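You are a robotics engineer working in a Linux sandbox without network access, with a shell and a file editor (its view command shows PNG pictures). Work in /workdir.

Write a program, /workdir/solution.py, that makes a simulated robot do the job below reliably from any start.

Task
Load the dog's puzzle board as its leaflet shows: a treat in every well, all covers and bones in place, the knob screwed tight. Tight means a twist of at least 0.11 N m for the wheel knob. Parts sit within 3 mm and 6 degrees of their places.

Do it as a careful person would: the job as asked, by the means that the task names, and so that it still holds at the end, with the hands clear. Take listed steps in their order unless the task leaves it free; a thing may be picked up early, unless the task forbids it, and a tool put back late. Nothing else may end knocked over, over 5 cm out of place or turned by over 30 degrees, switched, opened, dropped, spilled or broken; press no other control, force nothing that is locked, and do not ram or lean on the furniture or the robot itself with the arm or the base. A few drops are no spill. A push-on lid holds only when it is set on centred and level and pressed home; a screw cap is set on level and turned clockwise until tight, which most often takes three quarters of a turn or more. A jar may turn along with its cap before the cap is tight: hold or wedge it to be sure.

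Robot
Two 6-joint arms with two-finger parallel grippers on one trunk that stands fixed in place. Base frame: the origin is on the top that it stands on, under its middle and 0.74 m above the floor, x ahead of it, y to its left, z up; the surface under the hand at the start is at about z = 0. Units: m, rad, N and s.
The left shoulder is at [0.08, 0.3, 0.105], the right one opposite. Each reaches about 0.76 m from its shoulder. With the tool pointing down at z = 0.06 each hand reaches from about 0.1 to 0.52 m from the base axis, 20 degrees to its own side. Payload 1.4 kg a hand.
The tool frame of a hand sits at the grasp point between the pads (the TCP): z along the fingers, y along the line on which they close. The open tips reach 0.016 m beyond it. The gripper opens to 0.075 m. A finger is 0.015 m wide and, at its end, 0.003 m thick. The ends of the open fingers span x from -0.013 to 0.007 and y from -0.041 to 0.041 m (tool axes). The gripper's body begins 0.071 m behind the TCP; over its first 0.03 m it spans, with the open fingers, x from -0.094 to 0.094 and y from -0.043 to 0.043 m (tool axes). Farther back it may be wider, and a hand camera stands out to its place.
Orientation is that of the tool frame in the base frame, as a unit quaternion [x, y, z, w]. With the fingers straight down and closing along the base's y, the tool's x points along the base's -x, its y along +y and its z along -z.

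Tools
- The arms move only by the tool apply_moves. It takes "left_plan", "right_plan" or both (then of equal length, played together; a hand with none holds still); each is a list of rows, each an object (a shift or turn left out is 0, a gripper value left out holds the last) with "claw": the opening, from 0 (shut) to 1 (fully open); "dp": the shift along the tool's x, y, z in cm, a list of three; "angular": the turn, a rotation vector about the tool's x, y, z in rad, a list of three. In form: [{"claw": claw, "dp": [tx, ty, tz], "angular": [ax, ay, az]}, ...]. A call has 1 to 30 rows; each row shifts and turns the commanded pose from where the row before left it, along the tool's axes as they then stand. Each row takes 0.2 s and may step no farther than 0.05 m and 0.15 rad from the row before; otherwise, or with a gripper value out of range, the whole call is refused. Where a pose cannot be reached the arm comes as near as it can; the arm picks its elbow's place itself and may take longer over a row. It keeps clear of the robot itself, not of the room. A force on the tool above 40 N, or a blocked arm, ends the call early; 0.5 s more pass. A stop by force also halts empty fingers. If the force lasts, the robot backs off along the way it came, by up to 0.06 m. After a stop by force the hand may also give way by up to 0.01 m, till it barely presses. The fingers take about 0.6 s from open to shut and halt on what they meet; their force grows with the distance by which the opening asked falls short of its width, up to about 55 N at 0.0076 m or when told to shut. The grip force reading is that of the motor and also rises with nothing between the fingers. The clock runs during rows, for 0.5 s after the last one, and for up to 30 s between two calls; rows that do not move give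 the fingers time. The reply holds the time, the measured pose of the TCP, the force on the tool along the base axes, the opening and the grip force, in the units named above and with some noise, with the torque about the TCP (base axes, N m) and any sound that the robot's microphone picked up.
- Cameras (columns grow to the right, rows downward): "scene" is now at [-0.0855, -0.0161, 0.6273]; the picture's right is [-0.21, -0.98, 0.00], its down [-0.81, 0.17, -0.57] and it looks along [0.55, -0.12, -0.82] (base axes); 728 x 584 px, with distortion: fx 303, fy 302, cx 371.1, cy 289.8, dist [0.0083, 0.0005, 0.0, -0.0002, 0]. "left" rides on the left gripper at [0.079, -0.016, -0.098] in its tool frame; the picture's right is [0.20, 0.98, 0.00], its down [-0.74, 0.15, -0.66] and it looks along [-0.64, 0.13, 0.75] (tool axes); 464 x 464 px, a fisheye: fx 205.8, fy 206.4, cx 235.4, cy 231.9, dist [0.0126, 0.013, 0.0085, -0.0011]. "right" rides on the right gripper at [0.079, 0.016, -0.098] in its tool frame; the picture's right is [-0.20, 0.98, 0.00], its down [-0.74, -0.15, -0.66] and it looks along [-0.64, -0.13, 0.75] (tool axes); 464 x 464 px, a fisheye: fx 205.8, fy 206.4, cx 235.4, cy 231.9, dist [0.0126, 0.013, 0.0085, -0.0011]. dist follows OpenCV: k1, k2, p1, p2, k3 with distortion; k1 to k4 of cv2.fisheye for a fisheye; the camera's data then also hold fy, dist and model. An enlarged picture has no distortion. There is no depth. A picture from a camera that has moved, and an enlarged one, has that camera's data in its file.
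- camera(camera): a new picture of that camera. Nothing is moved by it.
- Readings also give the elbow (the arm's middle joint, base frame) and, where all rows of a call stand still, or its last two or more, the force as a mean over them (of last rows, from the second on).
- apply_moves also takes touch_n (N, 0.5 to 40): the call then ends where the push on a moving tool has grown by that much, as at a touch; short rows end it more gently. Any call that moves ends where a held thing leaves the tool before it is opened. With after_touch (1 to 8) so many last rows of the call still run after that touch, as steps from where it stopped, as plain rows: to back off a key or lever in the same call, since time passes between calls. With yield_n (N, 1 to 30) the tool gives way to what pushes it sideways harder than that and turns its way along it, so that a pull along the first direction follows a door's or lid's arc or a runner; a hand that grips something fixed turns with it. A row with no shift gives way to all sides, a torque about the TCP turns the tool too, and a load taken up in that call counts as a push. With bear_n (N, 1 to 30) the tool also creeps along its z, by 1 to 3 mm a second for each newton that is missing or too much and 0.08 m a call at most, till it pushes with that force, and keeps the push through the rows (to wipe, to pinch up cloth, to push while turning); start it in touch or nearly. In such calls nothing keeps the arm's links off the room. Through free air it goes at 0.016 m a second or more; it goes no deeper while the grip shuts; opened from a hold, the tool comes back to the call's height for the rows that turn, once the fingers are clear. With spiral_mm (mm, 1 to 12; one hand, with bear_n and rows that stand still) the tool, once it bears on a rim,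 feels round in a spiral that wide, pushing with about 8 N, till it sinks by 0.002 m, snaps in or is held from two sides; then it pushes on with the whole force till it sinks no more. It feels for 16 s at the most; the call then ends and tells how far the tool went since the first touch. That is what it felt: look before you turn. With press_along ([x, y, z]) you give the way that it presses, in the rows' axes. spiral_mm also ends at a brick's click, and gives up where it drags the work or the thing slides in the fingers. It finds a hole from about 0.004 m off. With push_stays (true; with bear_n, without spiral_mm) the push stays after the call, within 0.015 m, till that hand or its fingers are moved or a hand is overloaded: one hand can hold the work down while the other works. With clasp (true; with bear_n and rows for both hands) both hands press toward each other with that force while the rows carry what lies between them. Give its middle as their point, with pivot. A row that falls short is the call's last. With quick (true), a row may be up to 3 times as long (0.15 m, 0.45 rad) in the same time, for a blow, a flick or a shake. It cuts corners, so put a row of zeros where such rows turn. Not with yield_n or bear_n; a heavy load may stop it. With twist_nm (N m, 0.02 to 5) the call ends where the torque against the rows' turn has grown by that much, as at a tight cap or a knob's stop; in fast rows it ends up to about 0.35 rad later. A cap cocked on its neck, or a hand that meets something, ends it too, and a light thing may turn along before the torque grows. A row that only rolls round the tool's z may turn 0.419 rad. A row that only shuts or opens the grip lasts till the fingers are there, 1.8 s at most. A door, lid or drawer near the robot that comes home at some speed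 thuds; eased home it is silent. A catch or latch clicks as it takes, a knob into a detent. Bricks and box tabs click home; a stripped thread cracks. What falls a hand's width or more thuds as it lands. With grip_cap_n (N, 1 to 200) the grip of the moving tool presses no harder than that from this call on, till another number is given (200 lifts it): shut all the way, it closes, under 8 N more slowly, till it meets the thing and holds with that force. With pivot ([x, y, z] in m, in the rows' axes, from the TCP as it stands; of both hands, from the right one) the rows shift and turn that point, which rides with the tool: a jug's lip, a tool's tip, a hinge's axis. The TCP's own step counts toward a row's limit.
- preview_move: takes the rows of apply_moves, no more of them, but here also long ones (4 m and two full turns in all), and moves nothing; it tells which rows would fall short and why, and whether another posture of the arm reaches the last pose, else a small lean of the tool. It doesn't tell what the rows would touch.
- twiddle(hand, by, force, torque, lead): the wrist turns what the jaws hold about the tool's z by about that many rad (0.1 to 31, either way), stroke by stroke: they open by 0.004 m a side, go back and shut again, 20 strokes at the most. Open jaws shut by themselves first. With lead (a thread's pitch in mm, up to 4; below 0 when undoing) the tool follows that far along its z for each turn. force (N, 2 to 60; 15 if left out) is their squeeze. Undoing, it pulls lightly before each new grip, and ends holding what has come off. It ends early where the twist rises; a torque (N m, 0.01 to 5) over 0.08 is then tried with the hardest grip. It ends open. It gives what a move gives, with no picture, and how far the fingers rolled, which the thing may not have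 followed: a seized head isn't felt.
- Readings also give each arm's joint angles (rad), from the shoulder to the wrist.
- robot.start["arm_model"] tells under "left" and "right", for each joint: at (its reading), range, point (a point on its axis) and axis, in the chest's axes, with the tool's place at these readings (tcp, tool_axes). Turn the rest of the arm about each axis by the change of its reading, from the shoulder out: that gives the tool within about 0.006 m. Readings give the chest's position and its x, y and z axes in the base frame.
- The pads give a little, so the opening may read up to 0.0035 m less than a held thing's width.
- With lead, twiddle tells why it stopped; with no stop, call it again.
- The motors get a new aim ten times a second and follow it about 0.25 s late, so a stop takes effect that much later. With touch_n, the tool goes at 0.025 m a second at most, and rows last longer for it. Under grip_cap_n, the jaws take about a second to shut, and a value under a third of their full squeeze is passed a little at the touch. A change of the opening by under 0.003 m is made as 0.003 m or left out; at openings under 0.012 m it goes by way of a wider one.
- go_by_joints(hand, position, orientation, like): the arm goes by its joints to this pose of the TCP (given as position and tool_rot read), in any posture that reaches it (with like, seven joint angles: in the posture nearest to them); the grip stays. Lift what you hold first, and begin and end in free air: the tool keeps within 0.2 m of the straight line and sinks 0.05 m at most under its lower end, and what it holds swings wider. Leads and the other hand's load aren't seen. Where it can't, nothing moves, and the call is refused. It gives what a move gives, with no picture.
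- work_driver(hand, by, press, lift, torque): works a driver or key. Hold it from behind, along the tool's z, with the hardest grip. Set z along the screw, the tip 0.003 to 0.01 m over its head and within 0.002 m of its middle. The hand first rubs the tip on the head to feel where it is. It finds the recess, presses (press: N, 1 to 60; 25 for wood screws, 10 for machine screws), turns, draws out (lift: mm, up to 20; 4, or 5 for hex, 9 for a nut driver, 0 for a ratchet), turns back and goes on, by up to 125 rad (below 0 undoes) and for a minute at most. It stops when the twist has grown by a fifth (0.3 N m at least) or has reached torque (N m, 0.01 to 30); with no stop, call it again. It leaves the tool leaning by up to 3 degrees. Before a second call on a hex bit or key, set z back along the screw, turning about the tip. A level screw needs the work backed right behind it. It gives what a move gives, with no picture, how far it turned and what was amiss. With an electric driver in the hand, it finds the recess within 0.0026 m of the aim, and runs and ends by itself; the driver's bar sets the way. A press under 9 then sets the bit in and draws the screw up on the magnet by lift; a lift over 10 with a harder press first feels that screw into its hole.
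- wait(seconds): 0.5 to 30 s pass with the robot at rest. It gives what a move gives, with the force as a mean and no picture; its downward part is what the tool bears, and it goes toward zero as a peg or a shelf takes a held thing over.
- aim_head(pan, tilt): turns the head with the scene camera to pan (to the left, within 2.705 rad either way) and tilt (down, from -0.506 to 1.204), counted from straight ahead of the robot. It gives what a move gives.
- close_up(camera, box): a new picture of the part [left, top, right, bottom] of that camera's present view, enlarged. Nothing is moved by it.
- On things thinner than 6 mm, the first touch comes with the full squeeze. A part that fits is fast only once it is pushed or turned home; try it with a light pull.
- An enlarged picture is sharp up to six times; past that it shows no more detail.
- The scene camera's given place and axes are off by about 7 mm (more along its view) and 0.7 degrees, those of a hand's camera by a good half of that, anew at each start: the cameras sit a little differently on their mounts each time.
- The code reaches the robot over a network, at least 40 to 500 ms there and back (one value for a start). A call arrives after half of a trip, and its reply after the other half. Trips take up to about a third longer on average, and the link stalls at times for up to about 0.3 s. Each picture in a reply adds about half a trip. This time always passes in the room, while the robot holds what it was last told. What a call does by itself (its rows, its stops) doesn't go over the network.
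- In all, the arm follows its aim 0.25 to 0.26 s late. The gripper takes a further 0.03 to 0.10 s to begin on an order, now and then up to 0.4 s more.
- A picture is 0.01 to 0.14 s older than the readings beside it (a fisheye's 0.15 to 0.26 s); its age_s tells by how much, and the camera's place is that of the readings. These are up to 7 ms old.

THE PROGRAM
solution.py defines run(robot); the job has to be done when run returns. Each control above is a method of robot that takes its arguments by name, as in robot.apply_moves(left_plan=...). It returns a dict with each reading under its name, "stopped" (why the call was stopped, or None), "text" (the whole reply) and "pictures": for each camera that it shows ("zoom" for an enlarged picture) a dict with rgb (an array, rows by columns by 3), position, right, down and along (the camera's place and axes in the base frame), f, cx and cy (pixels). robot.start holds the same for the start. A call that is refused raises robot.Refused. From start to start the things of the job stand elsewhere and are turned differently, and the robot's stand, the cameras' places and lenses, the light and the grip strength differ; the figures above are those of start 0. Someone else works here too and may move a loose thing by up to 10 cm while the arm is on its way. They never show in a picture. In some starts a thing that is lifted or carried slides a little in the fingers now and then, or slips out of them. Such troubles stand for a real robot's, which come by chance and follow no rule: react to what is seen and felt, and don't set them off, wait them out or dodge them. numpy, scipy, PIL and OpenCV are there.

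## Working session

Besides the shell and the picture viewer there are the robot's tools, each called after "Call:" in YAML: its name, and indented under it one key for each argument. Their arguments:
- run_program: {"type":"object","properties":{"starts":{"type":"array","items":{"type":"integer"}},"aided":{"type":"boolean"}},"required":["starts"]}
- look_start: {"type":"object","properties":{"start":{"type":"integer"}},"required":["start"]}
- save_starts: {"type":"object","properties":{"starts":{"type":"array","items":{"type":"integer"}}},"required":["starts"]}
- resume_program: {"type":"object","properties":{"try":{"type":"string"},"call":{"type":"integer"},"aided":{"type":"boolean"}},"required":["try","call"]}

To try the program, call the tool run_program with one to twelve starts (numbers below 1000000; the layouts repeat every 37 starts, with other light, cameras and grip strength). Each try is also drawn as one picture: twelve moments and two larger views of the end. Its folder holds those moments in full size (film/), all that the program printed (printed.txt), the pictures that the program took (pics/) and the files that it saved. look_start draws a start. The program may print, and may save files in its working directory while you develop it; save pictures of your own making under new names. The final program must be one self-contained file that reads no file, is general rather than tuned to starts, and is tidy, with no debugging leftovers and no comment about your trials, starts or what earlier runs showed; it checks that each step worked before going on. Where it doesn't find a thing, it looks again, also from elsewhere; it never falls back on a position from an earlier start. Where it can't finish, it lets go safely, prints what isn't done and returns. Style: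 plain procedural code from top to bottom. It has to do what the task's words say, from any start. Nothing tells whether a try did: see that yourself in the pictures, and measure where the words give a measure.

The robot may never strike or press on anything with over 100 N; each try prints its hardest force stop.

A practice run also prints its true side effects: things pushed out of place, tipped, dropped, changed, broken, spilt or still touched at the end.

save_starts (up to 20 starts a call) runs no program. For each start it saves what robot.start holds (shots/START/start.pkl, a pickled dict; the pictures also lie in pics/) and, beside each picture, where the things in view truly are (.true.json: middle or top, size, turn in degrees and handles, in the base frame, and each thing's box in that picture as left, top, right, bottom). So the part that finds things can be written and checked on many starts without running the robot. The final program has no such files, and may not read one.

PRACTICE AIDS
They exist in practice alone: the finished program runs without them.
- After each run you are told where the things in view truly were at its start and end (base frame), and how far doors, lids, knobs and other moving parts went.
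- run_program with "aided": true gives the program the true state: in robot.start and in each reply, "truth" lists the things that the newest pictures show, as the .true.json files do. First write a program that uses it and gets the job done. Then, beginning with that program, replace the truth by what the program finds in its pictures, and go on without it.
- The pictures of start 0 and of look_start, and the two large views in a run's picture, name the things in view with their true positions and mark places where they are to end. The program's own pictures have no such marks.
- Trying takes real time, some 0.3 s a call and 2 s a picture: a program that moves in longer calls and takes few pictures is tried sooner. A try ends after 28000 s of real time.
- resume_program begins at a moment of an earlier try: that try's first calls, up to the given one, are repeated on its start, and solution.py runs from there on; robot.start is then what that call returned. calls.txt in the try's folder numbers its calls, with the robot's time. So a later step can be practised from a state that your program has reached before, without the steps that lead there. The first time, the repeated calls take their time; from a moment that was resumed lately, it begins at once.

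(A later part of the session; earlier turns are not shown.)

```bash
cd /workdir; cat > dev/kin.py <<'E'
import numpy as np
from scipy.spatial.transform import Rotation as Rot
SIDE={'left':1.0,'right':-1.0}
def rx(a):
    c,s=np.cos(a),np.sin(a); return np.array([[1,0,0],[0,c,-s],[0,s,c]])
def ry(a):
    c,s=np.cos(a),np.sin(a); return np.array([[c,0,s],[0,1,0],[-s,0,c]])
def rz(a):
    c,s=np.cos(a),np.sin(a); return np.array([[c,-s,0],[s,c,0],[0,0,1]])
def pose(R,p):
    T=np.eye(4); T[:3,:3]=R; T[:3,3]=p; return T
def canon(hand,j):
    s=-SIDE[hand]
    return np.array([s*j[0],j[1],j[3],j[4],s*(j[5]-np.pi/2),s*j[6]])
def fk(hand,q):
    R=rz(q[0]); p=np.array([0.06,0.3*SIDE[hand],0.105])+R@[0.02,0,0]
    R=R@ry(q[1]); p=p+R@[0,0,0.264]
    R=R@ry(q[2]); p=p+R@[-0.06,0,0.245]
    R=R@ry(q[3]); p=p+R@[0,0,0.074]
    R=R@rx(q[4])@rz(q[5]); p=p+R@[0.044,0,0.1663]
    return pose(R,p)
LO=np.array([-2.5,-1.53589,0.03491,-1.53589,-1.53589,-2.05949]);HI=np.array([2.5,2.05949,3.05433,1.53589,1.53589,2.05949])
def ik(hand,T):
    R=T[:3,:3]; w=T[:3,3]-R@[0.044,0,0.1663]-[0.06,0.3*SIDE[hand],0.105]
    q1=np.arctan2(w[1],w[0]); M=rz(-q1)@R
    q5=-np.arcsin(M[1,2]); pitch=np.arctan2(M[0,2],M[2,2])%(2*np.pi); q6=np.arctan2(M[1,0],M[1,1])
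    r=np.hypot(w[0],w[1])-0.02-0.074*np.sin(pitch); z=w[2]-0.074*np.cos(pitch)
    a,b=0.264,np.hypot(0.06,0.245); c=(r*r+z*z-a*a-b*b)/(2*a*b)
    if abs(c)>1: return None
    e=np.arccos(c); q2=np.arctan2(r,z)-np.arctan2(b*np.sin(e),a+b*np.cos(e)); q3=e+np.arctan2(0.06,0.245)
    return np.array([q1,q2,q3,pitch-q2-q3,q5,q6])
def ok(q,m=0.03):
    return q is not None and np.all(q>LO+m) and np.all(q<HI-m) and q[2]>0.55
def tool(yaw,tilt=0,side=0):
    return rz(yaw)@ry(np.pi-tilt)@rx(side)
E
cat > dev/exp2.py <<'E'
import pickle
def run(robot):
    b=[t for t in robot.start['truth'] if t['name']=='puzzle board'][0]
    c=np.array(b['centre']); B=rz(np.radians(b['yaw']))
    rng=np.random.default_rng(1); data=[]
    for hand in ['right','left']:
        n=0
        home=robot.start[hand+'_position'],robot.start[hand+'_tool_rot']
        poses=[]
        while len(poses)<28:
            p=c+B@[rng.uniform(-0.17,0.17),rng.uniform(-0.09,0.07),0]; p[2]=rng.uniform(0.095,0.13)
            yaw=rng.uniform(-np.pi,np.pi)
            T=pose(tool(yaw,rng.uniform(-0.25,0.3),rng.uniform(-0.1,0.1)),p)
            q=ik(hand,T)
            if not ok(q,0.06): continue
            if p[1]*SIDE[hand]<-0.1: continue
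            poses.append((q[5],T))
        poses.sort(key=lambda a:a[0])
        for _,T in poses:
            try: r=robot.go_by_joints(hand=hand,position=T[:3,3].tolist(),orientation=Rot.from_matrix(T[:3,:3]).as_quat().tolist())
            except robot.Refused as e: print('ref',e); continue
            r=robot.wait(seconds=0.5)
            a=robot.camera(camera=hand)['pictures'][hand]
            z=robot.close_up(camera=hand,box=[120,60,350,290])['pictures']['zoom']
            r={k:v for k,v in r.items() if k not in('pictures','text')}
            q=canon(hand,r[hand+'_joint angles']); F=fk(hand,q)
            print(hand,np.round(np.array(r[hand+'_position'])-T[:3,3],4),np.round(F[:3,3]-r[hand+'_position'],4),np.round(q-ik(hand,T),3),r['stopped'])
            data.append(dict(hand=hand,cmd=T,r=r,pic=a,zoom=z))
        robot.go_by_joints(hand=hand,position=home[0],orientation=home[1])
    pickle.dump(dict(data=data,truth=robot.start['truth']),open('data.pkl','wb'))
E
cat dev/kin.py dev/exp2.py > solution.py
```

```text
(no output)
```

Call:
run_program:
  starts: [0,1,8]
  aided: true

```text
start 0: the program ran to its end; ended at 168 s after 226 calls; force stops 0; side effects: none; picture: runs/004_start0/film.png
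truly, at the start (base frame, m): puzzle board middle [0.36, -0.04, 0.033], turned -90.0 degrees; dog treat middle [0.381, 0.206, 0.01], turned -89.0 degrees; dog treat middle [0.428, 0.235, 0.01], turned -66.0 degrees; dog treat middle [0.427, 0.29, 0.01], turned -43.0 degrees; dog treat middle [0.379, 0.316, 0.01], turned -20.0 degrees; dog treat middle [0.332, 0.288, 0.01], turned 3.0 degrees; dog treat middle [0.333, 0.233, 0.01], turned 26.0 degrees; dog treat middle [0.38, 0.261, 0.01], turned 49.0 degrees; puzzle wheel middle [0.487, -0.388, 0.011], turned -97.0 degrees; hiding cup middle [0.445, -0.269, 0.021], turned 136.0 degrees; hiding cup middle [0.508, 0.014, 0.021], turned -22.0 degrees; puzzle slider middle [0.34, -0.298, 0.014], turned 112.0 degrees; locking bone middle [0.224, -0.284, 0.011], turned -40.0 degrees; puzzle slider middle [0.516, -0.09, 0.014], turned -35.0 degrees; locking bone middle [0.332, -0.423, 0.011], turned 83.0 degrees; wheel knob middle [0.127, -0.138, 0.011], turned -36.0 degrees
truly, at the end (base frame, m): puzzle board middle [0.36, -0.04, 0.033], turned -90.0 degrees; dog treat middle [0.381, 0.206, 0.01], turned -89.0 degrees; dog treat middle [0.428, 0.235, 0.01], turned -66.0 degrees; dog treat middle [0.427, 0.29, 0.01], turned -43.0 degrees; dog treat middle [0.379, 0.316, 0.01], turned -20.0 degrees; dog treat middle [0.332, 0.288, 0.01], turned 3.0 degrees; dog treat middle [0.333, 0.233, 0.01], turned 26.0 degrees; dog treat middle [0.38, 0.261, 0.01], turned 49.0 degrees; puzzle wheel middle [0.487, -0.388, 0.011], turned -97.0 degrees; hiding cup middle [0.445, -0.269, 0.021], turned 136.0 degrees; hiding cup middle [0.508, 0.014, 0.021], turned -22.0 degrees; puzzle slider middle [0.34, -0.298, 0.014], turned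 112.0 degrees; locking bone middle [0.224, -0.284, 0.011], turned -40.0 degrees; puzzle slider middle [0.516, -0.09, 0.014], turned -35.0 degrees; locking bone middle [0.332, -0.423, 0.011], turned 83.0 degrees; wheel knob middle [0.127, -0.138, 0.011], turned -36.0 degrees
2 -0.001 ] [ 0.0001 -0.0003 -0.0001] [-0.003  0.005 -0.003 -0.002 -0.01  -0.007] None
left [ 0.     -0.0001 -0.0014] [0.0001 0.     0.0005] [ 0.001  0.003 -0.     0.     0.    -0.007] None
left [0.0009 0.0005 0.0013] [-0.0001  0.0001  0.0001] [ 0.002 -0.005  0.002 -0.002 -0.002  0.   ] None
left [ 0.0009  0.0012 -0.0015] [-0.0001  0.      0.0002] [ 0.002  0.003  0.001 -0.001 -0.004  0.003] None
left [ 0.0001 -0.0001  0.0008] [-0.0002 -0.0003 -0.    ] [ 0.001 -0.002 -0.     0.     0.002 -0.005] None
left [-0.002  -0.002   0.0019] [0.0004 0.0001 0.    ] [-0.004 -0.007  0.006 -0.006  0.002 -0.001] None
left [-0.0002  0.0001 -0.0021] [-0.0001 -0.0002 -0.0004] [-0.002  0.003  0.005 -0.004 -0.004 -0.002] None
left [ 0.0002 -0.001  -0.0009] [ 0.0001 -0.0001  0.0007] [-0.002  0.006 -0.006  0.003  0.     0.001] None
left [-0.0009 -0.      0.0006] [-0.0005  0.      0.0002] [-0.001 -0.005  0.004 -0.001  0.005 -0.003] None
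left [ 0.0008  0.0005 -0.0008] [-0.0002  0.0001  0.    ] [-0.001  0.008 -0.005  0.005 -0.009 -0.006] None
left [0.     0.0005 0.0003] [ 0.0001  0.0005 -0.0002] [ 0.003 -0.001  0.001  0.001  0.001  0.   ] None
left [ 0.0002 -0.0006 -0.0009] [-0.0003 -0.0002 -0.0001] [ 0.001  0.006 -0.003  0.001  0.005  0.001] None
left [ 0.0016 -0.0002  0.0022] [0.0002 0.0006 0.0001] [ 0.003 -0.012  0.012 -0.014 -0.001 -0.004] None
left [ 0.0005  0.0001 -0.0018] [-0.0003 -0.0001  0.0002] [-0.002  0.012 -0.014  0.011 -0.006 -0.003] None
left [ 0.0026  0.0014 -0.0019] [0.0004 0.0003 0.0002] [ 0.006  0.007 -0.005 -0.003 -0.004 -0.001] None
left [-0.0019 -0.0027 -0.0016] [-0.0005 -0.0003 -0.0002] [-0.005  0.002  0.002 -0.008  0.009 -0.005] None
left [ 0.0015  0.001  -0.0018] [ 0.0001 -0.0003  0.0004] [ 0.003  0.01  -0.01   0.006 -0.003 -0.003] None
left [-0.0003 -0.0001 -0.0016] [-0.      0.0001  0.    ] [-0.001  0.009 -0.003  0.004 -0.001 -0.004] None
left [-0.0009 -0.0002  0.0006] [-0.0001  0.0006 -0.0003] [ 0.    -0.004  0.003  0.     0.003 -0.004] None
left [0.0002 0.0011 0.0007] [ 0.0003 -0.0001 -0.    ] [ 0.002 -0.004  0.004 -0.003 -0.002 -0.003] None
left [-0.0008 -0.0003 -0.0008] [ 0.      0.0001 -0.0006] [ 0.001  0.006 -0.003  0.006  0.005  0.002] None
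left [-0.0006  0.0011 -0.0014] [0.0003 0.0002 0.0001] [-0.     0.003  0.003  0.001 -0.006 -0.006] None
left [ 0.0003  0.     -0.0016] [-0.0002  0.     -0.0004] [ 0.001  0.005  0.001 -0.002  0.002 -0.002] None
left [ 0.     -0.001  -0.0009] [-0.0002  0.0001  0.0001] [ 0.     0.006 -0.005  0.001  0.004 -0.007] None

start 1: the program ran to its end; ended at 128 s after 226 calls; force stops 0; side effects: none; picture: runs/004_start1/film.png
truly, at the start (base frame, m): puzzle board middle [0.322, -0.038, 0.033], turned -90.0 degrees; dog treat middle [0.307, 0.195, 0.01], turned -92.0 degrees; dog treat middle [0.355, 0.221, 0.01], turned -69.0 degrees; dog treat middle [0.357, 0.276, 0.01], turned -46.0 degrees; dog treat middle [0.31, 0.305, 0.01], turned -23.0 degrees; dog treat middle [0.262, 0.279, 0.01], turned 0.0 degrees; dog treat middle [0.26, 0.224, 0.01], turned 23.0 degrees; dog treat middle [0.308, 0.25, 0.01], turned 46.0 degrees; puzzle wheel middle [0.475, -0.416, 0.011], turned 99.0 degrees; hiding cup middle [0.458, 0.187, 0.021], turned 163.0 degrees; hiding cup middle [0.187, 0.082, 0.021], turned -124.0 degrees; puzzle slider middle [0.153, -0.044, 0.014], turned -144.0 degrees; locking bone middle [0.14, -0.181, 0.011], turned 108.0 degrees; puzzle slider middle [0.469, -0.014, 0.014], turned 45.0 degrees; locking bone middle [0.233, -0.28, 0.011], turned 129.0 degrees; wheel knob middle [0.478, -0.228, 0.011], turned -73.0 degrees
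truly, at the end (base frame, m): puzzle board middle [0.322, -0.038, 0.033], turned -90.0 degrees; dog treat middle [0.307, 0.195, 0.01], turned -92.0 degrees; dog treat middle [0.355, 0.221, 0.01], turned -69.0 degrees; dog treat middle [0.357, 0.276, 0.01], turned -46.0 degrees; dog treat middle [0.31, 0.305, 0.01], turned -23.0 degrees; dog treat middle [0.262, 0.279, 0.01], turned 0.0 degrees; dog treat middle [0.26, 0.224, 0.01], turned 23.0 degrees; dog treat middle [0.308, 0.25, 0.01], turned 46.0 degrees; puzzle wheel middle [0.475, -0.416, 0.011], turned 99.0 degrees; hiding cup middle [0.458, 0.187, 0.021], turned 163.0 degrees; hiding cup middle [0.187, 0.082, 0.021], turned -124.0 degrees; puzzle slider middle [0.153, -0.044, 0.014], turned -144.0 degrees; locking bone middle [0.14, -0.181, 0.011], turned 108.0 degrees; puzzle slider middle [0.469, -0.014, 0.014], turned 45.0 degrees; locking bone middle [0.233, -0.28, 0.011], turned 129.0 degrees; wheel knob middle [0.478, -0.228, 0.011], turned -73.0 degrees
026] [-0.      0.0002 -0.0001] [-0.001  0.009 -0.002  0.003  0.005 -0.001] None
left [ 0.0009 -0.0001 -0.001 ] [-0.0003 -0.0002 -0.    ] [-0.001  0.004 -0.001 -0.002 -0.002 -0.001] None
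left [-0.0001 -0.0005  0.0018] [0.0004 0.     0.0005] [ 0.001 -0.005 -0.    -0.002  0.002 -0.004] None
left [ 0.0001 -0.0006 -0.0016] [ 0.0001 -0.0001 -0.0005] [-0.003  0.009 -0.003  0.001 -0.004 -0.006] None
left [ 0.0007 -0.0001 -0.0005] [-0.0001  0.      0.0002] [-0.002  0.007 -0.007  0.005 -0.004 -0.002] None
left [0.0001 0.0003 0.0008] [-0.0002  0.     -0.    ] [ 0.002 -0.006  0.006 -0.004  0.002 -0.003] None
left [ 0.     -0.0005 -0.0006] [-0.     -0.0002 -0.0001] [ 0.002  0.006 -0.004  0.003  0.006 -0.004] None
left [-0.0008  0.0003  0.0007] [ 0.0001 -0.0001  0.0002] [-0.003 -0.004  0.001  0.001 -0.003 -0.001] None
left [-0.0009 -0.0012  0.002 ] [ 0.0006 -0.0001  0.0003] [-0.    -0.004 -0.002 -0.002  0.004 -0.005] None
left [0.0015 0.0017 0.0001] [-0.0001 -0.0001  0.0001] [ 0.003 -0.005  0.008 -0.005 -0.005 -0.002] None
left [ 0.0009 -0.0001 -0.0011] [ 0.0001 -0.0001 -0.0002] [ 0.001  0.004  0.    -0.003 -0.002 -0.001] None
left [-0.001  -0.0005  0.0005] [-0.0003 -0.0002 -0.0001] [-0.003 -0.001 -0.     0.001  0.003 -0.002] None
left [-0.0013 -0.0007 -0.0018] [ 0.0003  0.     -0.0002] [-0.002  0.005  0.001 -0.001  0.004  0.002] None
left [ 0.0005 -0.0007  0.0007] [ 0.     -0.0004  0.    ] [-0.002 -0.008  0.01  -0.014 -0.004  0.   ] None
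left [ 0.0004  0.     -0.0007] [ 0.      0.0001 -0.0001] [ 0.001  0.007 -0.008  0.006 -0.002 -0.008] None
left [ 0.0016  0.0014 -0.0012] [ 0.     -0.      0.0003] [ 0.004  0.003 -0.001 -0.002 -0.004 -0.   ] None
left [-0.0019 -0.0011  0.0007] [-0.0002  0.      0.0001] [-0.005 -0.001 -0.002  0.002  0.003 -0.003] None
left [0.001  0.0003 0.    ] [ 0.0001 -0.0001  0.0003] [-0.002  0.003 -0.004  0.002 -0.009 -0.001] None
left [-0.0005 -0.0005  0.0009] [0.0003 0.0004 0.0002] [-0.002 -0.005  0.004 -0.004 -0.004 -0.003] None
left [ 0.0006 -0.0007 -0.0012] [-0.0001  0.0006  0.0001] [ 0.001  0.008 -0.007  0.004 -0.001 -0.007] None
left [ 0.0005  0.0001 -0.0012] [-0.0001  0.0002  0.0003] [-0.     0.001  0.002 -0.003 -0.004 -0.004] None
left [-0.0001 -0.0006 -0.0004] [-0.0002  0.0002 -0.0002] [ 0.001  0.003 -0.001  0.     0.004  0.   ] None
left [-0.0007  0.0008  0.0004] [0.0002 0.0002 0.0001] [-0.001 -0.012  0.014 -0.011 -0.003 -0.002] None
left [ 0.0002  0.0003 -0.0013] [ 0.      0.0002 -0.0005] [ 0.001  0.004  0.001 -0.     0.001 -0.002] None

start 8: the program ran to its end; ended at 149 s after 226 calls; force stops 0; side effects: none; picture: runs/004_start8/film.png
truly, at the start (base frame, m): puzzle board middle [0.31, -0.033, 0.033], turned -86.0 degrees; dog treat middle [0.332, 0.214, 0.01], turned -89.0 degrees; dog treat middle [0.379, 0.242, 0.01], turned -66.0 degrees; dog treat middle [0.378, 0.297, 0.01], turned -43.0 degrees; dog treat middle [0.33, 0.324, 0.01], turned -20.0 degrees; dog treat middle [0.283, 0.296, 0.01], turned 3.0 degrees; dog treat middle [0.284, 0.241, 0.01], turned 26.0 degrees; dog treat middle [0.331, 0.269, 0.01], turned 49.0 degrees; puzzle wheel middle [0.486, -0.29, 0.011], turned -177.0 degrees; hiding cup middle [0.467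, 0.05, 0.021], turned 118.0 degrees; hiding cup middle [0.449, -0.044, 0.021], turned 85.0 degrees; puzzle slider middle [0.361, -0.373, 0.014], turned -85.0 degrees; locking bone middle [0.349, -0.302, 0.011], turned -140.0 degrees; puzzle slider middle [0.291, -0.488, 0.014], turned -124.0 degrees; locking bone middle [0.244, -0.362, 0.011], turned 56.0 degrees; wheel knob middle [0.528, -0.044, 0.011], turned 83.0 degrees
truly, at the end (base frame, m): puzzle board middle [0.31, -0.033, 0.033], turned -86.0 degrees; dog treat middle [0.332, 0.214, 0.01], turned -89.0 degrees; dog treat middle [0.379, 0.242, 0.01], turned -66.0 degrees; dog treat middle [0.378, 0.297, 0.01], turned -43.0 degrees; dog treat middle [0.33, 0.324, 0.01], turned -20.0 degrees; dog treat middle [0.283, 0.296, 0.01], turned 3.0 degrees; dog treat middle [0.284, 0.241, 0.01], turned 26.0 degrees; dog treat middle [0.331, 0.269, 0.01], turned 49.0 degrees; puzzle wheel middle [0.486, -0.29, 0.011], turned -177.0 degrees; hiding cup middle [0.467, 0.05, 0.021], turned 118.0 degrees; hiding cup middle [0.449, -0.044, 0.021], turned 85.0 degrees; puzzle slider middle [0.361, -0.373, 0.014], turned -85.0 degrees; locking bone middle [0.349, -0.302, 0.011], turned -140.0 degrees; puzzle slider middle [0.291, -0.488, 0.014], turned -124.0 degrees; locking bone middle [0.244, -0.362, 0.011], turned 56.0 degrees; wheel knob middle [0.528, -0.044, 0.011], turned 83.0 degrees
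0.0001 0.0001 0.    ] [-0.003 -0.004 -0.002  0.001 -0.007 -0.003] None
left [ 0.0012 -0.0006  0.0002] [ 0.0001 -0.0002  0.0002] [ 0.     0.008 -0.01   0.006 -0.001 -0.006] None
left [0.0004 0.     0.0017] [-0.      0.0002 -0.0002] [ 0.003 -0.003 -0.001 -0.     0.005  0.001] None
left [ 0.0003 -0.0007 -0.0011] [-0.0003 -0.0001 -0.0001] [-0.003  0.012 -0.01   0.008 -0.003 -0.002] None
left [ 0.0005 -0.0005 -0.0008] [-0.     -0.     -0.0002] [-0.003  0.009 -0.005  0.002 -0.004  0.001] None
left [ 0.0004 -0.0006  0.0006] [ 0.0004 -0.0003  0.0002] [ 0.002 -0.007  0.007 -0.011  0.004 -0.003] None
left [ 0.0003 -0.0001 -0.0007] [ 0.0004 -0.     -0.0003] [ 0.004  0.004 -0.    -0.002  0.005 -0.002] None
left [-0.0005  0.0002  0.0015] [-0.0004 -0.0001 -0.0004] [-0.    -0.013  0.017 -0.012  0.003 -0.002] None
left [ 0.0003 -0.0008  0.0002] [-0.0003  0.0001 -0.0002] [-0.001  0.004 -0.005  0.002  0.001 -0.001] None
left [-0.0003 -0.0006  0.0013] [ 0.0003  0.     -0.0003] [ 0.    -0.003  0.001 -0.003  0.003  0.001] None
left [-0.0001 -0.0003 -0.0021] [-0.0001  0.0001  0.0003] [-0.001  0.007 -0.002  0.002 -0.001 -0.004] None
left [-0.0004 -0.0007 -0.0009] [-0.0001 -0.0002  0.0002] [-0.001  0.006 -0.006  0.004  0.004 -0.003] None
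left [ 0.0002 -0.0002  0.0016] [-0.0004 -0.0002 -0.0002] [-0.002 -0.003 -0.002  0.001 -0.003 -0.001] None
left [ 0.0013  0.0007 -0.0012] [ 0.0001 -0.0002  0.0003] [ 0.002  0.009 -0.007  0.004 -0.001  0.003] None
left [-0.0017 -0.0008  0.0006] [0.0003 0.0002 0.    ] [-0.002 -0.004  0.002 -0.002  0.004 -0.001] None
left [ 0.0004 -0.     -0.0007] [-0.      0.0006 -0.0002] [ 0.001  0.008 -0.003  0.004 -0.003 -0.004] None
left [ 0.0006 -0.0012  0.0027] [-0.0006  0.0001 -0.0004] [-0.003 -0.011  0.009 -0.011 -0.004 -0.001] None
left [-0.0006  0.     -0.0025] [-0.0004  0.0003 -0.0004] [-0.001  0.004  0.005 -0.002  0.001 -0.004] None
left [-0.0003 -0.0005 -0.0007] [-0.0002 -0.0004  0.    ] [-0.001  0.007 -0.007  0.007  0.005  0.002] None
left [-0.0005  0.0002  0.0006] [ 0.0003 -0.0002  0.0002] [ 0.001 -0.001 -0.003  0.003  0.004 -0.001] None
left [ 0.0008 -0.0002 -0.0022] [0.0001 0.0001 0.    ] [ 0.     0.003  0.004 -0.007 -0.002 -0.001] None
left [-0.0001  0.0004 -0.0002] [ 0.0002 -0.     -0.0002] [ 0.003  0.007 -0.006  0.007  0.004 -0.001] None
left [ 0.0004 -0.0008  0.0002] [-0.0001 -0.     -0.0002] [-0.003 -0.007  0.008 -0.012 -0.004  0.001] None
left [ 0.      0.0004 -0.0029] [-0.0002  0.0002 -0.0001] [ 0.001  0.01  -0.003  0.003  0.002 -0.009] None
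```

```bash
cd /workdir; ls runs runs/*_start8; cat $(ls -d runs/* | tail -1)/printed.txt | head -60
```

```text
runs:
002_start0
003_start0
004_start0
004_start1
004_start8

runs/004_start8:
calls.txt
data.pkl
film
film.png
pics
printed.txt
solution.py
right [0.0001 0.0006 0.0015] [-0.0002  0.0006 -0.0001] [ 0.002 -0.004  0.    -0.003  0.     0.   ] None
right [ 0.0004 -0.0006 -0.0006] [ 0.0001  0.     -0.0005] [-0.002  0.003  0.001 -0.     0.002 -0.003] None
right [-0.0002 -0.0001  0.0014] [-0.0002  0.     -0.0002] [-0.002 -0.01   0.009 -0.007 -0.007 -0.006] None
right [ 0.0004  0.0011 -0.0009] [-0.0001 -0.0002 -0.    ] [-0.     0.003 -0.    -0.003 -0.003 -0.007] None
right [ 0.0009 -0.      0.0004] [-0.0003  0.0002 -0.0002] [ 0.002  0.005 -0.003  0.002  0.005 -0.   ] None
right [-0.0001 -0.0002 -0.0016] [ 0.0003 -0.0001 -0.0002] [-0.002  0.007  0.001  0.001 -0.001 -0.006] None
right [-0.0002  0.     -0.0001] [-0.0001  0.0001 -0.    ] [ 0.    -0.002  0.002 -0.001 -0.001 -0.001] None
right [-0.0001  0.0001  0.0011] [ 0.0002 -0.0002  0.0004] [ 0.001 -0.002 -0.003  0.003  0.003  0.003] None
right [-0.0011 -0.0004  0.0004] [-0.0002  0.0002 -0.0004] [ 0.004 -0.005  0.007 -0.003  0.003 -0.004] None
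right [ 0.0004  0.0014 -0.0009] [ 0.      0.     -0.0001] [ 0.     0.007 -0.004 -0.001 -0.003 -0.004] None
right [ 0.0002 -0.0002  0.0021] [ 0.      0.     -0.0001] [ 0.    -0.009  0.007 -0.006  0.002  0.   ] None
right [ 0.0028 -0.0008 -0.0027] [ 0.0004 -0.0001  0.0001] [-0.004  0.009 -0.003 -0.004  0.007 -0.001] None
right [ 0.0002  0.0015 -0.0012] [ 0.0002 -0.0002  0.0001] [ 0.001  0.007 -0.003 -0.002 -0.001 -0.001] None
right [-0.0001 -0.0016  0.0002] [0.0002 0.     0.    ] [-0.001 -0.008  0.01  -0.004  0.002 -0.003] None
right [ 0.0014  0.0009 -0.0005] [ 0.0002 -0.0001  0.0002] [ 0.003  0.002 -0.    -0.007  0.003 -0.004] None
right [-0.0006  0.0006  0.0004] [ 0.0001 -0.0003  0.0006] [ 0.003 -0.003 -0.    -0.     0.002 -0.001] None
right [ 0.001  -0.0007 -0.0009] [-0.0003  0.0003  0.0001] [-0.     0.001  0.001 -0.002  0.004  0.001] None
right [ 0.0001  0.001  -0.0015] [ 0.0003  0.0002 -0.    ] [ 0.002  0.006 -0.002 -0.003  0.001 -0.   ] None
right [-0.0006  0.0002  0.001 ] [ 0.0002 -0.0001 -0.    ] [-0.    -0.003  0.     0.001 -0.003 -0.001] None
right [-0.0003 -0.0011  0.001 ] [-0.      0.0004  0.0001] [ 0.    -0.007  0.006 -0.003  0.002 -0.004] None
right [ 0.0001  0.0006 -0.0004] [-0.0005 -0.0001 -0.0002] [-0.     0.007 -0.004  0.004 -0.004 -0.006] None
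right [-0.0019 -0.0006  0.001 ] [-0.0001 -0.0003 -0.0003] [ 0.002 -0.006  0.004  0.004  0.002 -0.003] None
right [ 0.0017  0.0006 -0.0005] [ 0.0002  0.0002 -0.0001] [ 0.001  0.004 -0.002 -0.006  0.001  0.001] None
right [-0.0002 -0.0007  0.0009] [ 0.0001 -0.      0.0002] [ 0.    -0.005  0.002 -0.     0.004  0.001] None
right [ 0.001  -0.001  -0.0007] [0.0005 0.0006 0.0004] [ 0.     0.003 -0.004 -0.003  0.005 -0.004] None
right [-0.0003  0.0004  0.0007] [-0.0001 -0.0001  0.0001] [-0.    -0.006  0.005 -0.005 -0.004 -0.002] None
right [0.001  0.0007 0.0002] [-0.0001 -0.0002 -0.0001] [-0.002  0.    -0.    -0.004 -0.004 -0.001] None
right [-0.0007 -0.0002  0.001 ] [ 0.0001  0.0001 -0.0003] [ 0.    -0.007  0.005 -0.003 -0.001 -0.002] None
left [ 0.0007  0.0005 -0.0001] [ 0.0001  0.     -0.    ] [ 0.004  0.002 -0.001  0.     0.001  0.003] None
left [0.0007 0.0003 0.0008] [ 0.0001  0.0002 -0.    ] [ 0.001 -0.01   0.009 -0.01  -0.002 -0.006] None
left [-0.0002 -0.0004  0.0008] [ 0.0004 -0.0005  0.0003] [-0.001 -0.004  0.001 -0.004  0.002 -0.001] None
left [-0.0005  0.0001 -0.0003] [ 0.0001 -0.0002  0.0004] [ 0.002  0.002 -0.002  0.003  0.005  0.001] None
left [-0.     -0.0001  0.0014] [0.0001 0.0001 0.    ] [-0.003 -0.004 -0.002  0.001 -0.007 -0.003] None
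left [ 0.0012 -0.0006  0.0002] [ 0.0001 -0.0002  0.0002] [ 0.     0.008 -0.01   0.006 -0.001 -0.006] None
left [0.0004 0.     0.0017] [-0.      0.0002 -0.0002] [ 0.003 -0.003 -0.001 -0.     0.005  0.001] None
left [ 0.0003 -0.0007 -0.0011] [-0.0003 -0.0001 -0.0001] [-0.003  0.012 -0.01   0.008 -0.003 -0.002] None
left [ 0.0005 -0.0005 -0.0008] [-0.     -0.     -0.0002] [-0.003  0.009 -0.005  0.002 -0.004  0.001] None
left [ 0.0004 -0.0006  0.0006] [ 0.0004 -0.0003  0.0002] [ 0.002 -0.007  0.007 -0.011  0.004 -0.003] None
left [ 0.0003 -0.0001 -0.0007] [ 0.0004 -0.     -0.0003] [ 0.004  0.004 -0.    -0.002  0.005 -0.002] None
left [-0.0005  0.0002  0.0015] [-0.0004 -0.0001 -0.0004] [-0.    -0.013  0.017 -0.012  0.003 -0.002] None
left [ 0.0003 -0.0008  0.0002] [-0.0003  0.0001 -0.0002] [-0.001  0.004 -0.005  0.002  0.001 -0.001] None
left [-0.0003 -0.0006  0.0013] [ 0.0003  0.     -0.0003] [ 0.    -0.003  0.001 -0.003  0.003  0.001] None
left [-0.0001 -0.0003 -0.0021] [-0.0001  0.0001  0.0003] [-0.001  0.007 -0.002  0.002 -0.001 -0.004] None
left [-0.0004 -0.0007 -0.0009] [-0.0001 -0.0002  0.0002] [-0.001  0.006 -0.006  0.004  0.004 -0.003] None
left [ 0.0002 -0.0002  0.0016] [-0.0004 -0.0002 -0.0002] [-0.002 -0.003 -0.002  0.001 -0.003 -0.001] None
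left [ 0.0013  0.0007 -0.0012] [ 0.0001 -0.0002  0.0003] [ 0.002  0.009 -0.007  0.004 -0.001  0.003] None
left [-0.0017 -0.0008  0.0006] [0.0003 0.0002 0.    ] [-0.002 -0.004  0.002 -0.002  0.004 -0.001] None
left [ 0.0004 -0.     -0.0007] [-0.      0.0006 -0.0002] [ 0.001  0.008 -0.003  0.004 -0.003 -0.004] None
left [ 0.0006 -0.0012  0.0027] [-0.0006  0.0001 -0.0004] [-0.003 -0.011  0.009 -0.011 -0.004 -0.001] None
left [-0.0006  0.     -0.0025] [-0.0004  0.0003 -0.0004] [-0.001  0.004  0.005 -0.002  0.001 -0.004] None
left [-0.0003 -0.0005 -0.0007] [-0.0002 -0.0004  0.    ] [-0.001  0.007 -0.007  0.007  0.005  0.002] None
left [-0.0005  0.0002  0.0006] [ 0.0003 -0.0002  0.0002] [ 0.001 -0.001 -0.003  0.003  0.004 -0.001] None
left [ 0.0008 -0.0002 -0.0022] [0.0001 0.0001 0.    ] [ 0.     0.003  0.004 -0.007 -0.002 -0.001] None
left [-0.0001  0.0004 -0.0002] [ 0.0002 -0.     -0.0002] [ 0.003  0.007 -0.006  0.007  0.004 -0.001] None
left [ 0.0004 -0.0008  0.0002] [-0.0001 -0.     -0.0002] [-0.003 -0.007  0.008 -0.012 -0.004  0.001] None
left [ 0.      0.0004 -0.0029] [-0.0002  0.0002 -0.0001] [ 0.001  0.01  -0.003  0.003  0.002 -0.009] None
```

```bash
cd /workdir; cat > dev/mont.py <<'E'
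import sys,numpy as np
from PIL import Image
def mont(ims,n,path,scale=1):
    ims=[Image.fromarray(i) if isinstance(i,np.ndarray) else i for i in ims]
    if scale!=1: ims=[i.resize((int(i.width*scale),int(i.height*scale)),Image.LANCZOS) for i in ims]
    w=max(i.width for i in ims);h=max(i.height for i in ims)
    W=Image.new('RGB',(w*min(n,len(ims)),h*((len(ims)+n-1)//n)))
    for k,i in enumerate(ims): W.paste(i,((k%n)*w,(k//n)*h))
    W.save(path)
E
python3 -c "
import pickle,sys;sys.path.insert(0,'dev');from mont import *
d=pickle.load(open('runs/004_start0/data.pkl','rb'))['data']
ims=[]
for i in [2,10,17,25,32,50]: ims+= [d[i]['pic']['rgb'],d[i]['zoom']['rgb']]
mont(ims,4,'/tmp/a.png')"
```

```text
(no output)
```

View /tmp/a.png

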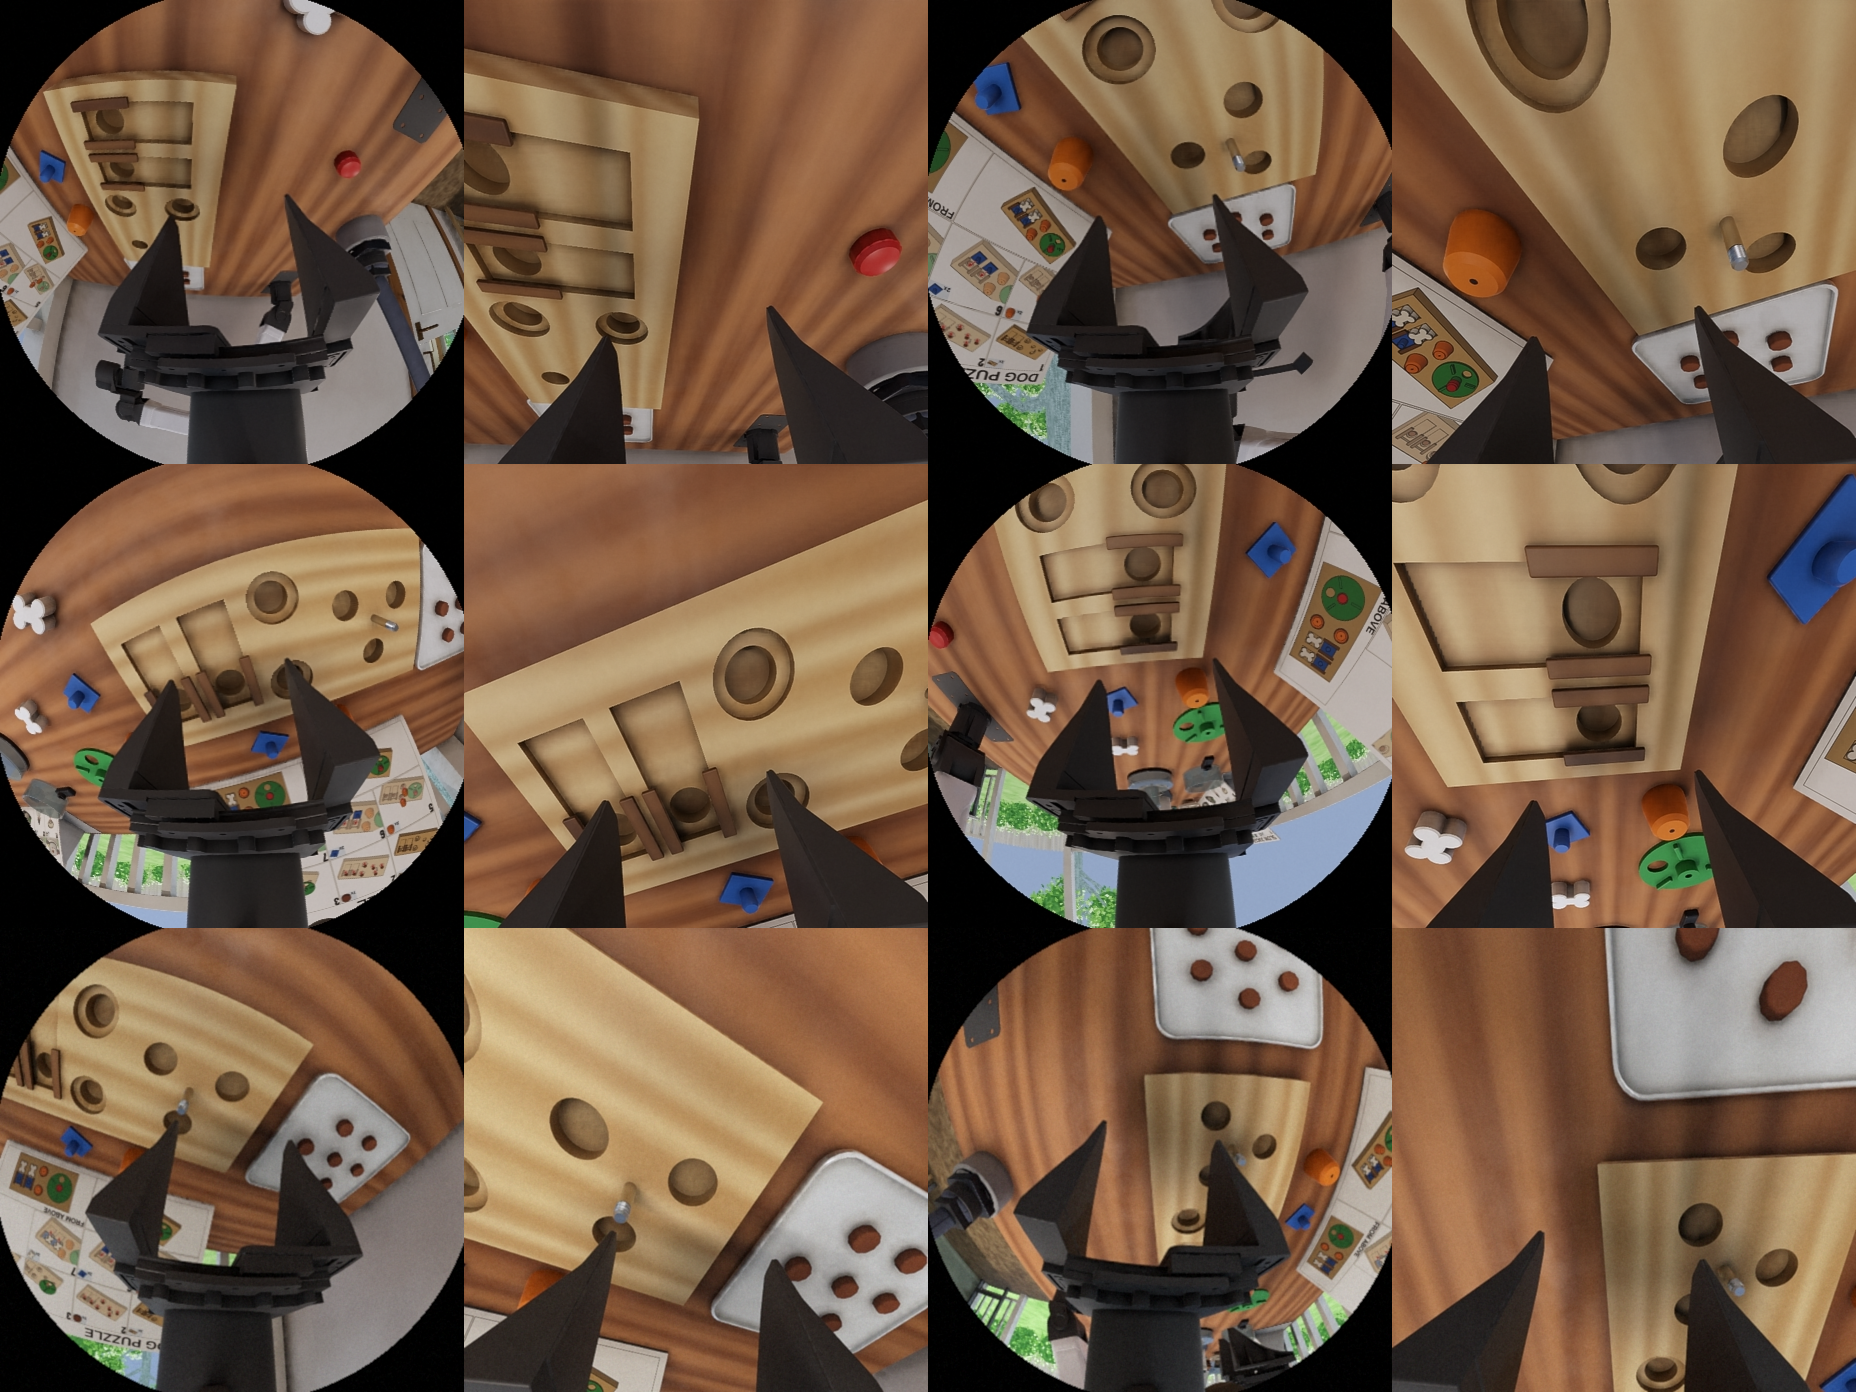

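```bash
cd /workdir; cat > dev/rect.py <<'E'
import cv2,numpy as np,json
from PIL import Image
im=np.array(Image.open('runs/002_start0/pics/006_zoom.png').convert('RGB'))
src=np.float32([(33.5,217),(554.5,139.5),(629.3,353),(41.5,457)])
S=5
dst=np.float32([(-165,85),(165,85),(165,-85),(-165,-85)]); dst=np.float32([((x+175)*S,(95-y)*S) for x,y in dst])
H=cv2.getPerspectiveTransform(src,dst); o=cv2.warpPerspective(im,H,(350*S,190*S),flags=cv2.INTER_CUBIC)
for x in range(-170,171,10):
    o[::6,(x+175)*S]=(0,0,255); cv2.putText(o,str(x),((x+175)*S-12,12),0,0.4,(255,255,255))
for y in range(-90,91,10):
    o[(95-y)*S,::6]=(0,0,255); cv2.putText(o,str(y),(0,(95-y)*S),0,0.4,(255,255,255))
Image.fromarray(o).save('/tmp/a.png')
z=json.load(open('runs/002_start0/pics/006_zoom.json'))
K=np.array([[z['f'],0,z['cx']],[0,z['f'],z['cy']],[0,0,1]])
obj=np.float32([(-165,85,0),(165,85,0),(165,-85,0),(-165,-85,0)])
ok,rv,tv=cv2.solvePnP(obj,src,K,None,flags=cv2.SOLVEPNP_IPPE)
for h in range(24,36,2): print(h,cv2.projectPoints(np.float32([(-165,-85,-h),(165,-85,-h)]),rv,tv,K,None)[0].ravel())
E
python3 dev/rect.py
```

```text
24 [ 52.279644 477.44052  624.5466   375.96283 ]
26 [ 53.198227 479.13028  624.1072   377.78525 ]
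28 [ 54.112377 480.8119   623.6698   379.59937 ]
30 [ 55.02212 482.48538 623.2344  381.40527]
32 [ 55.927494 484.15085  622.8009   383.20297 ]
34 [ 56.82852 485.80835 622.3694  384.99258]
```

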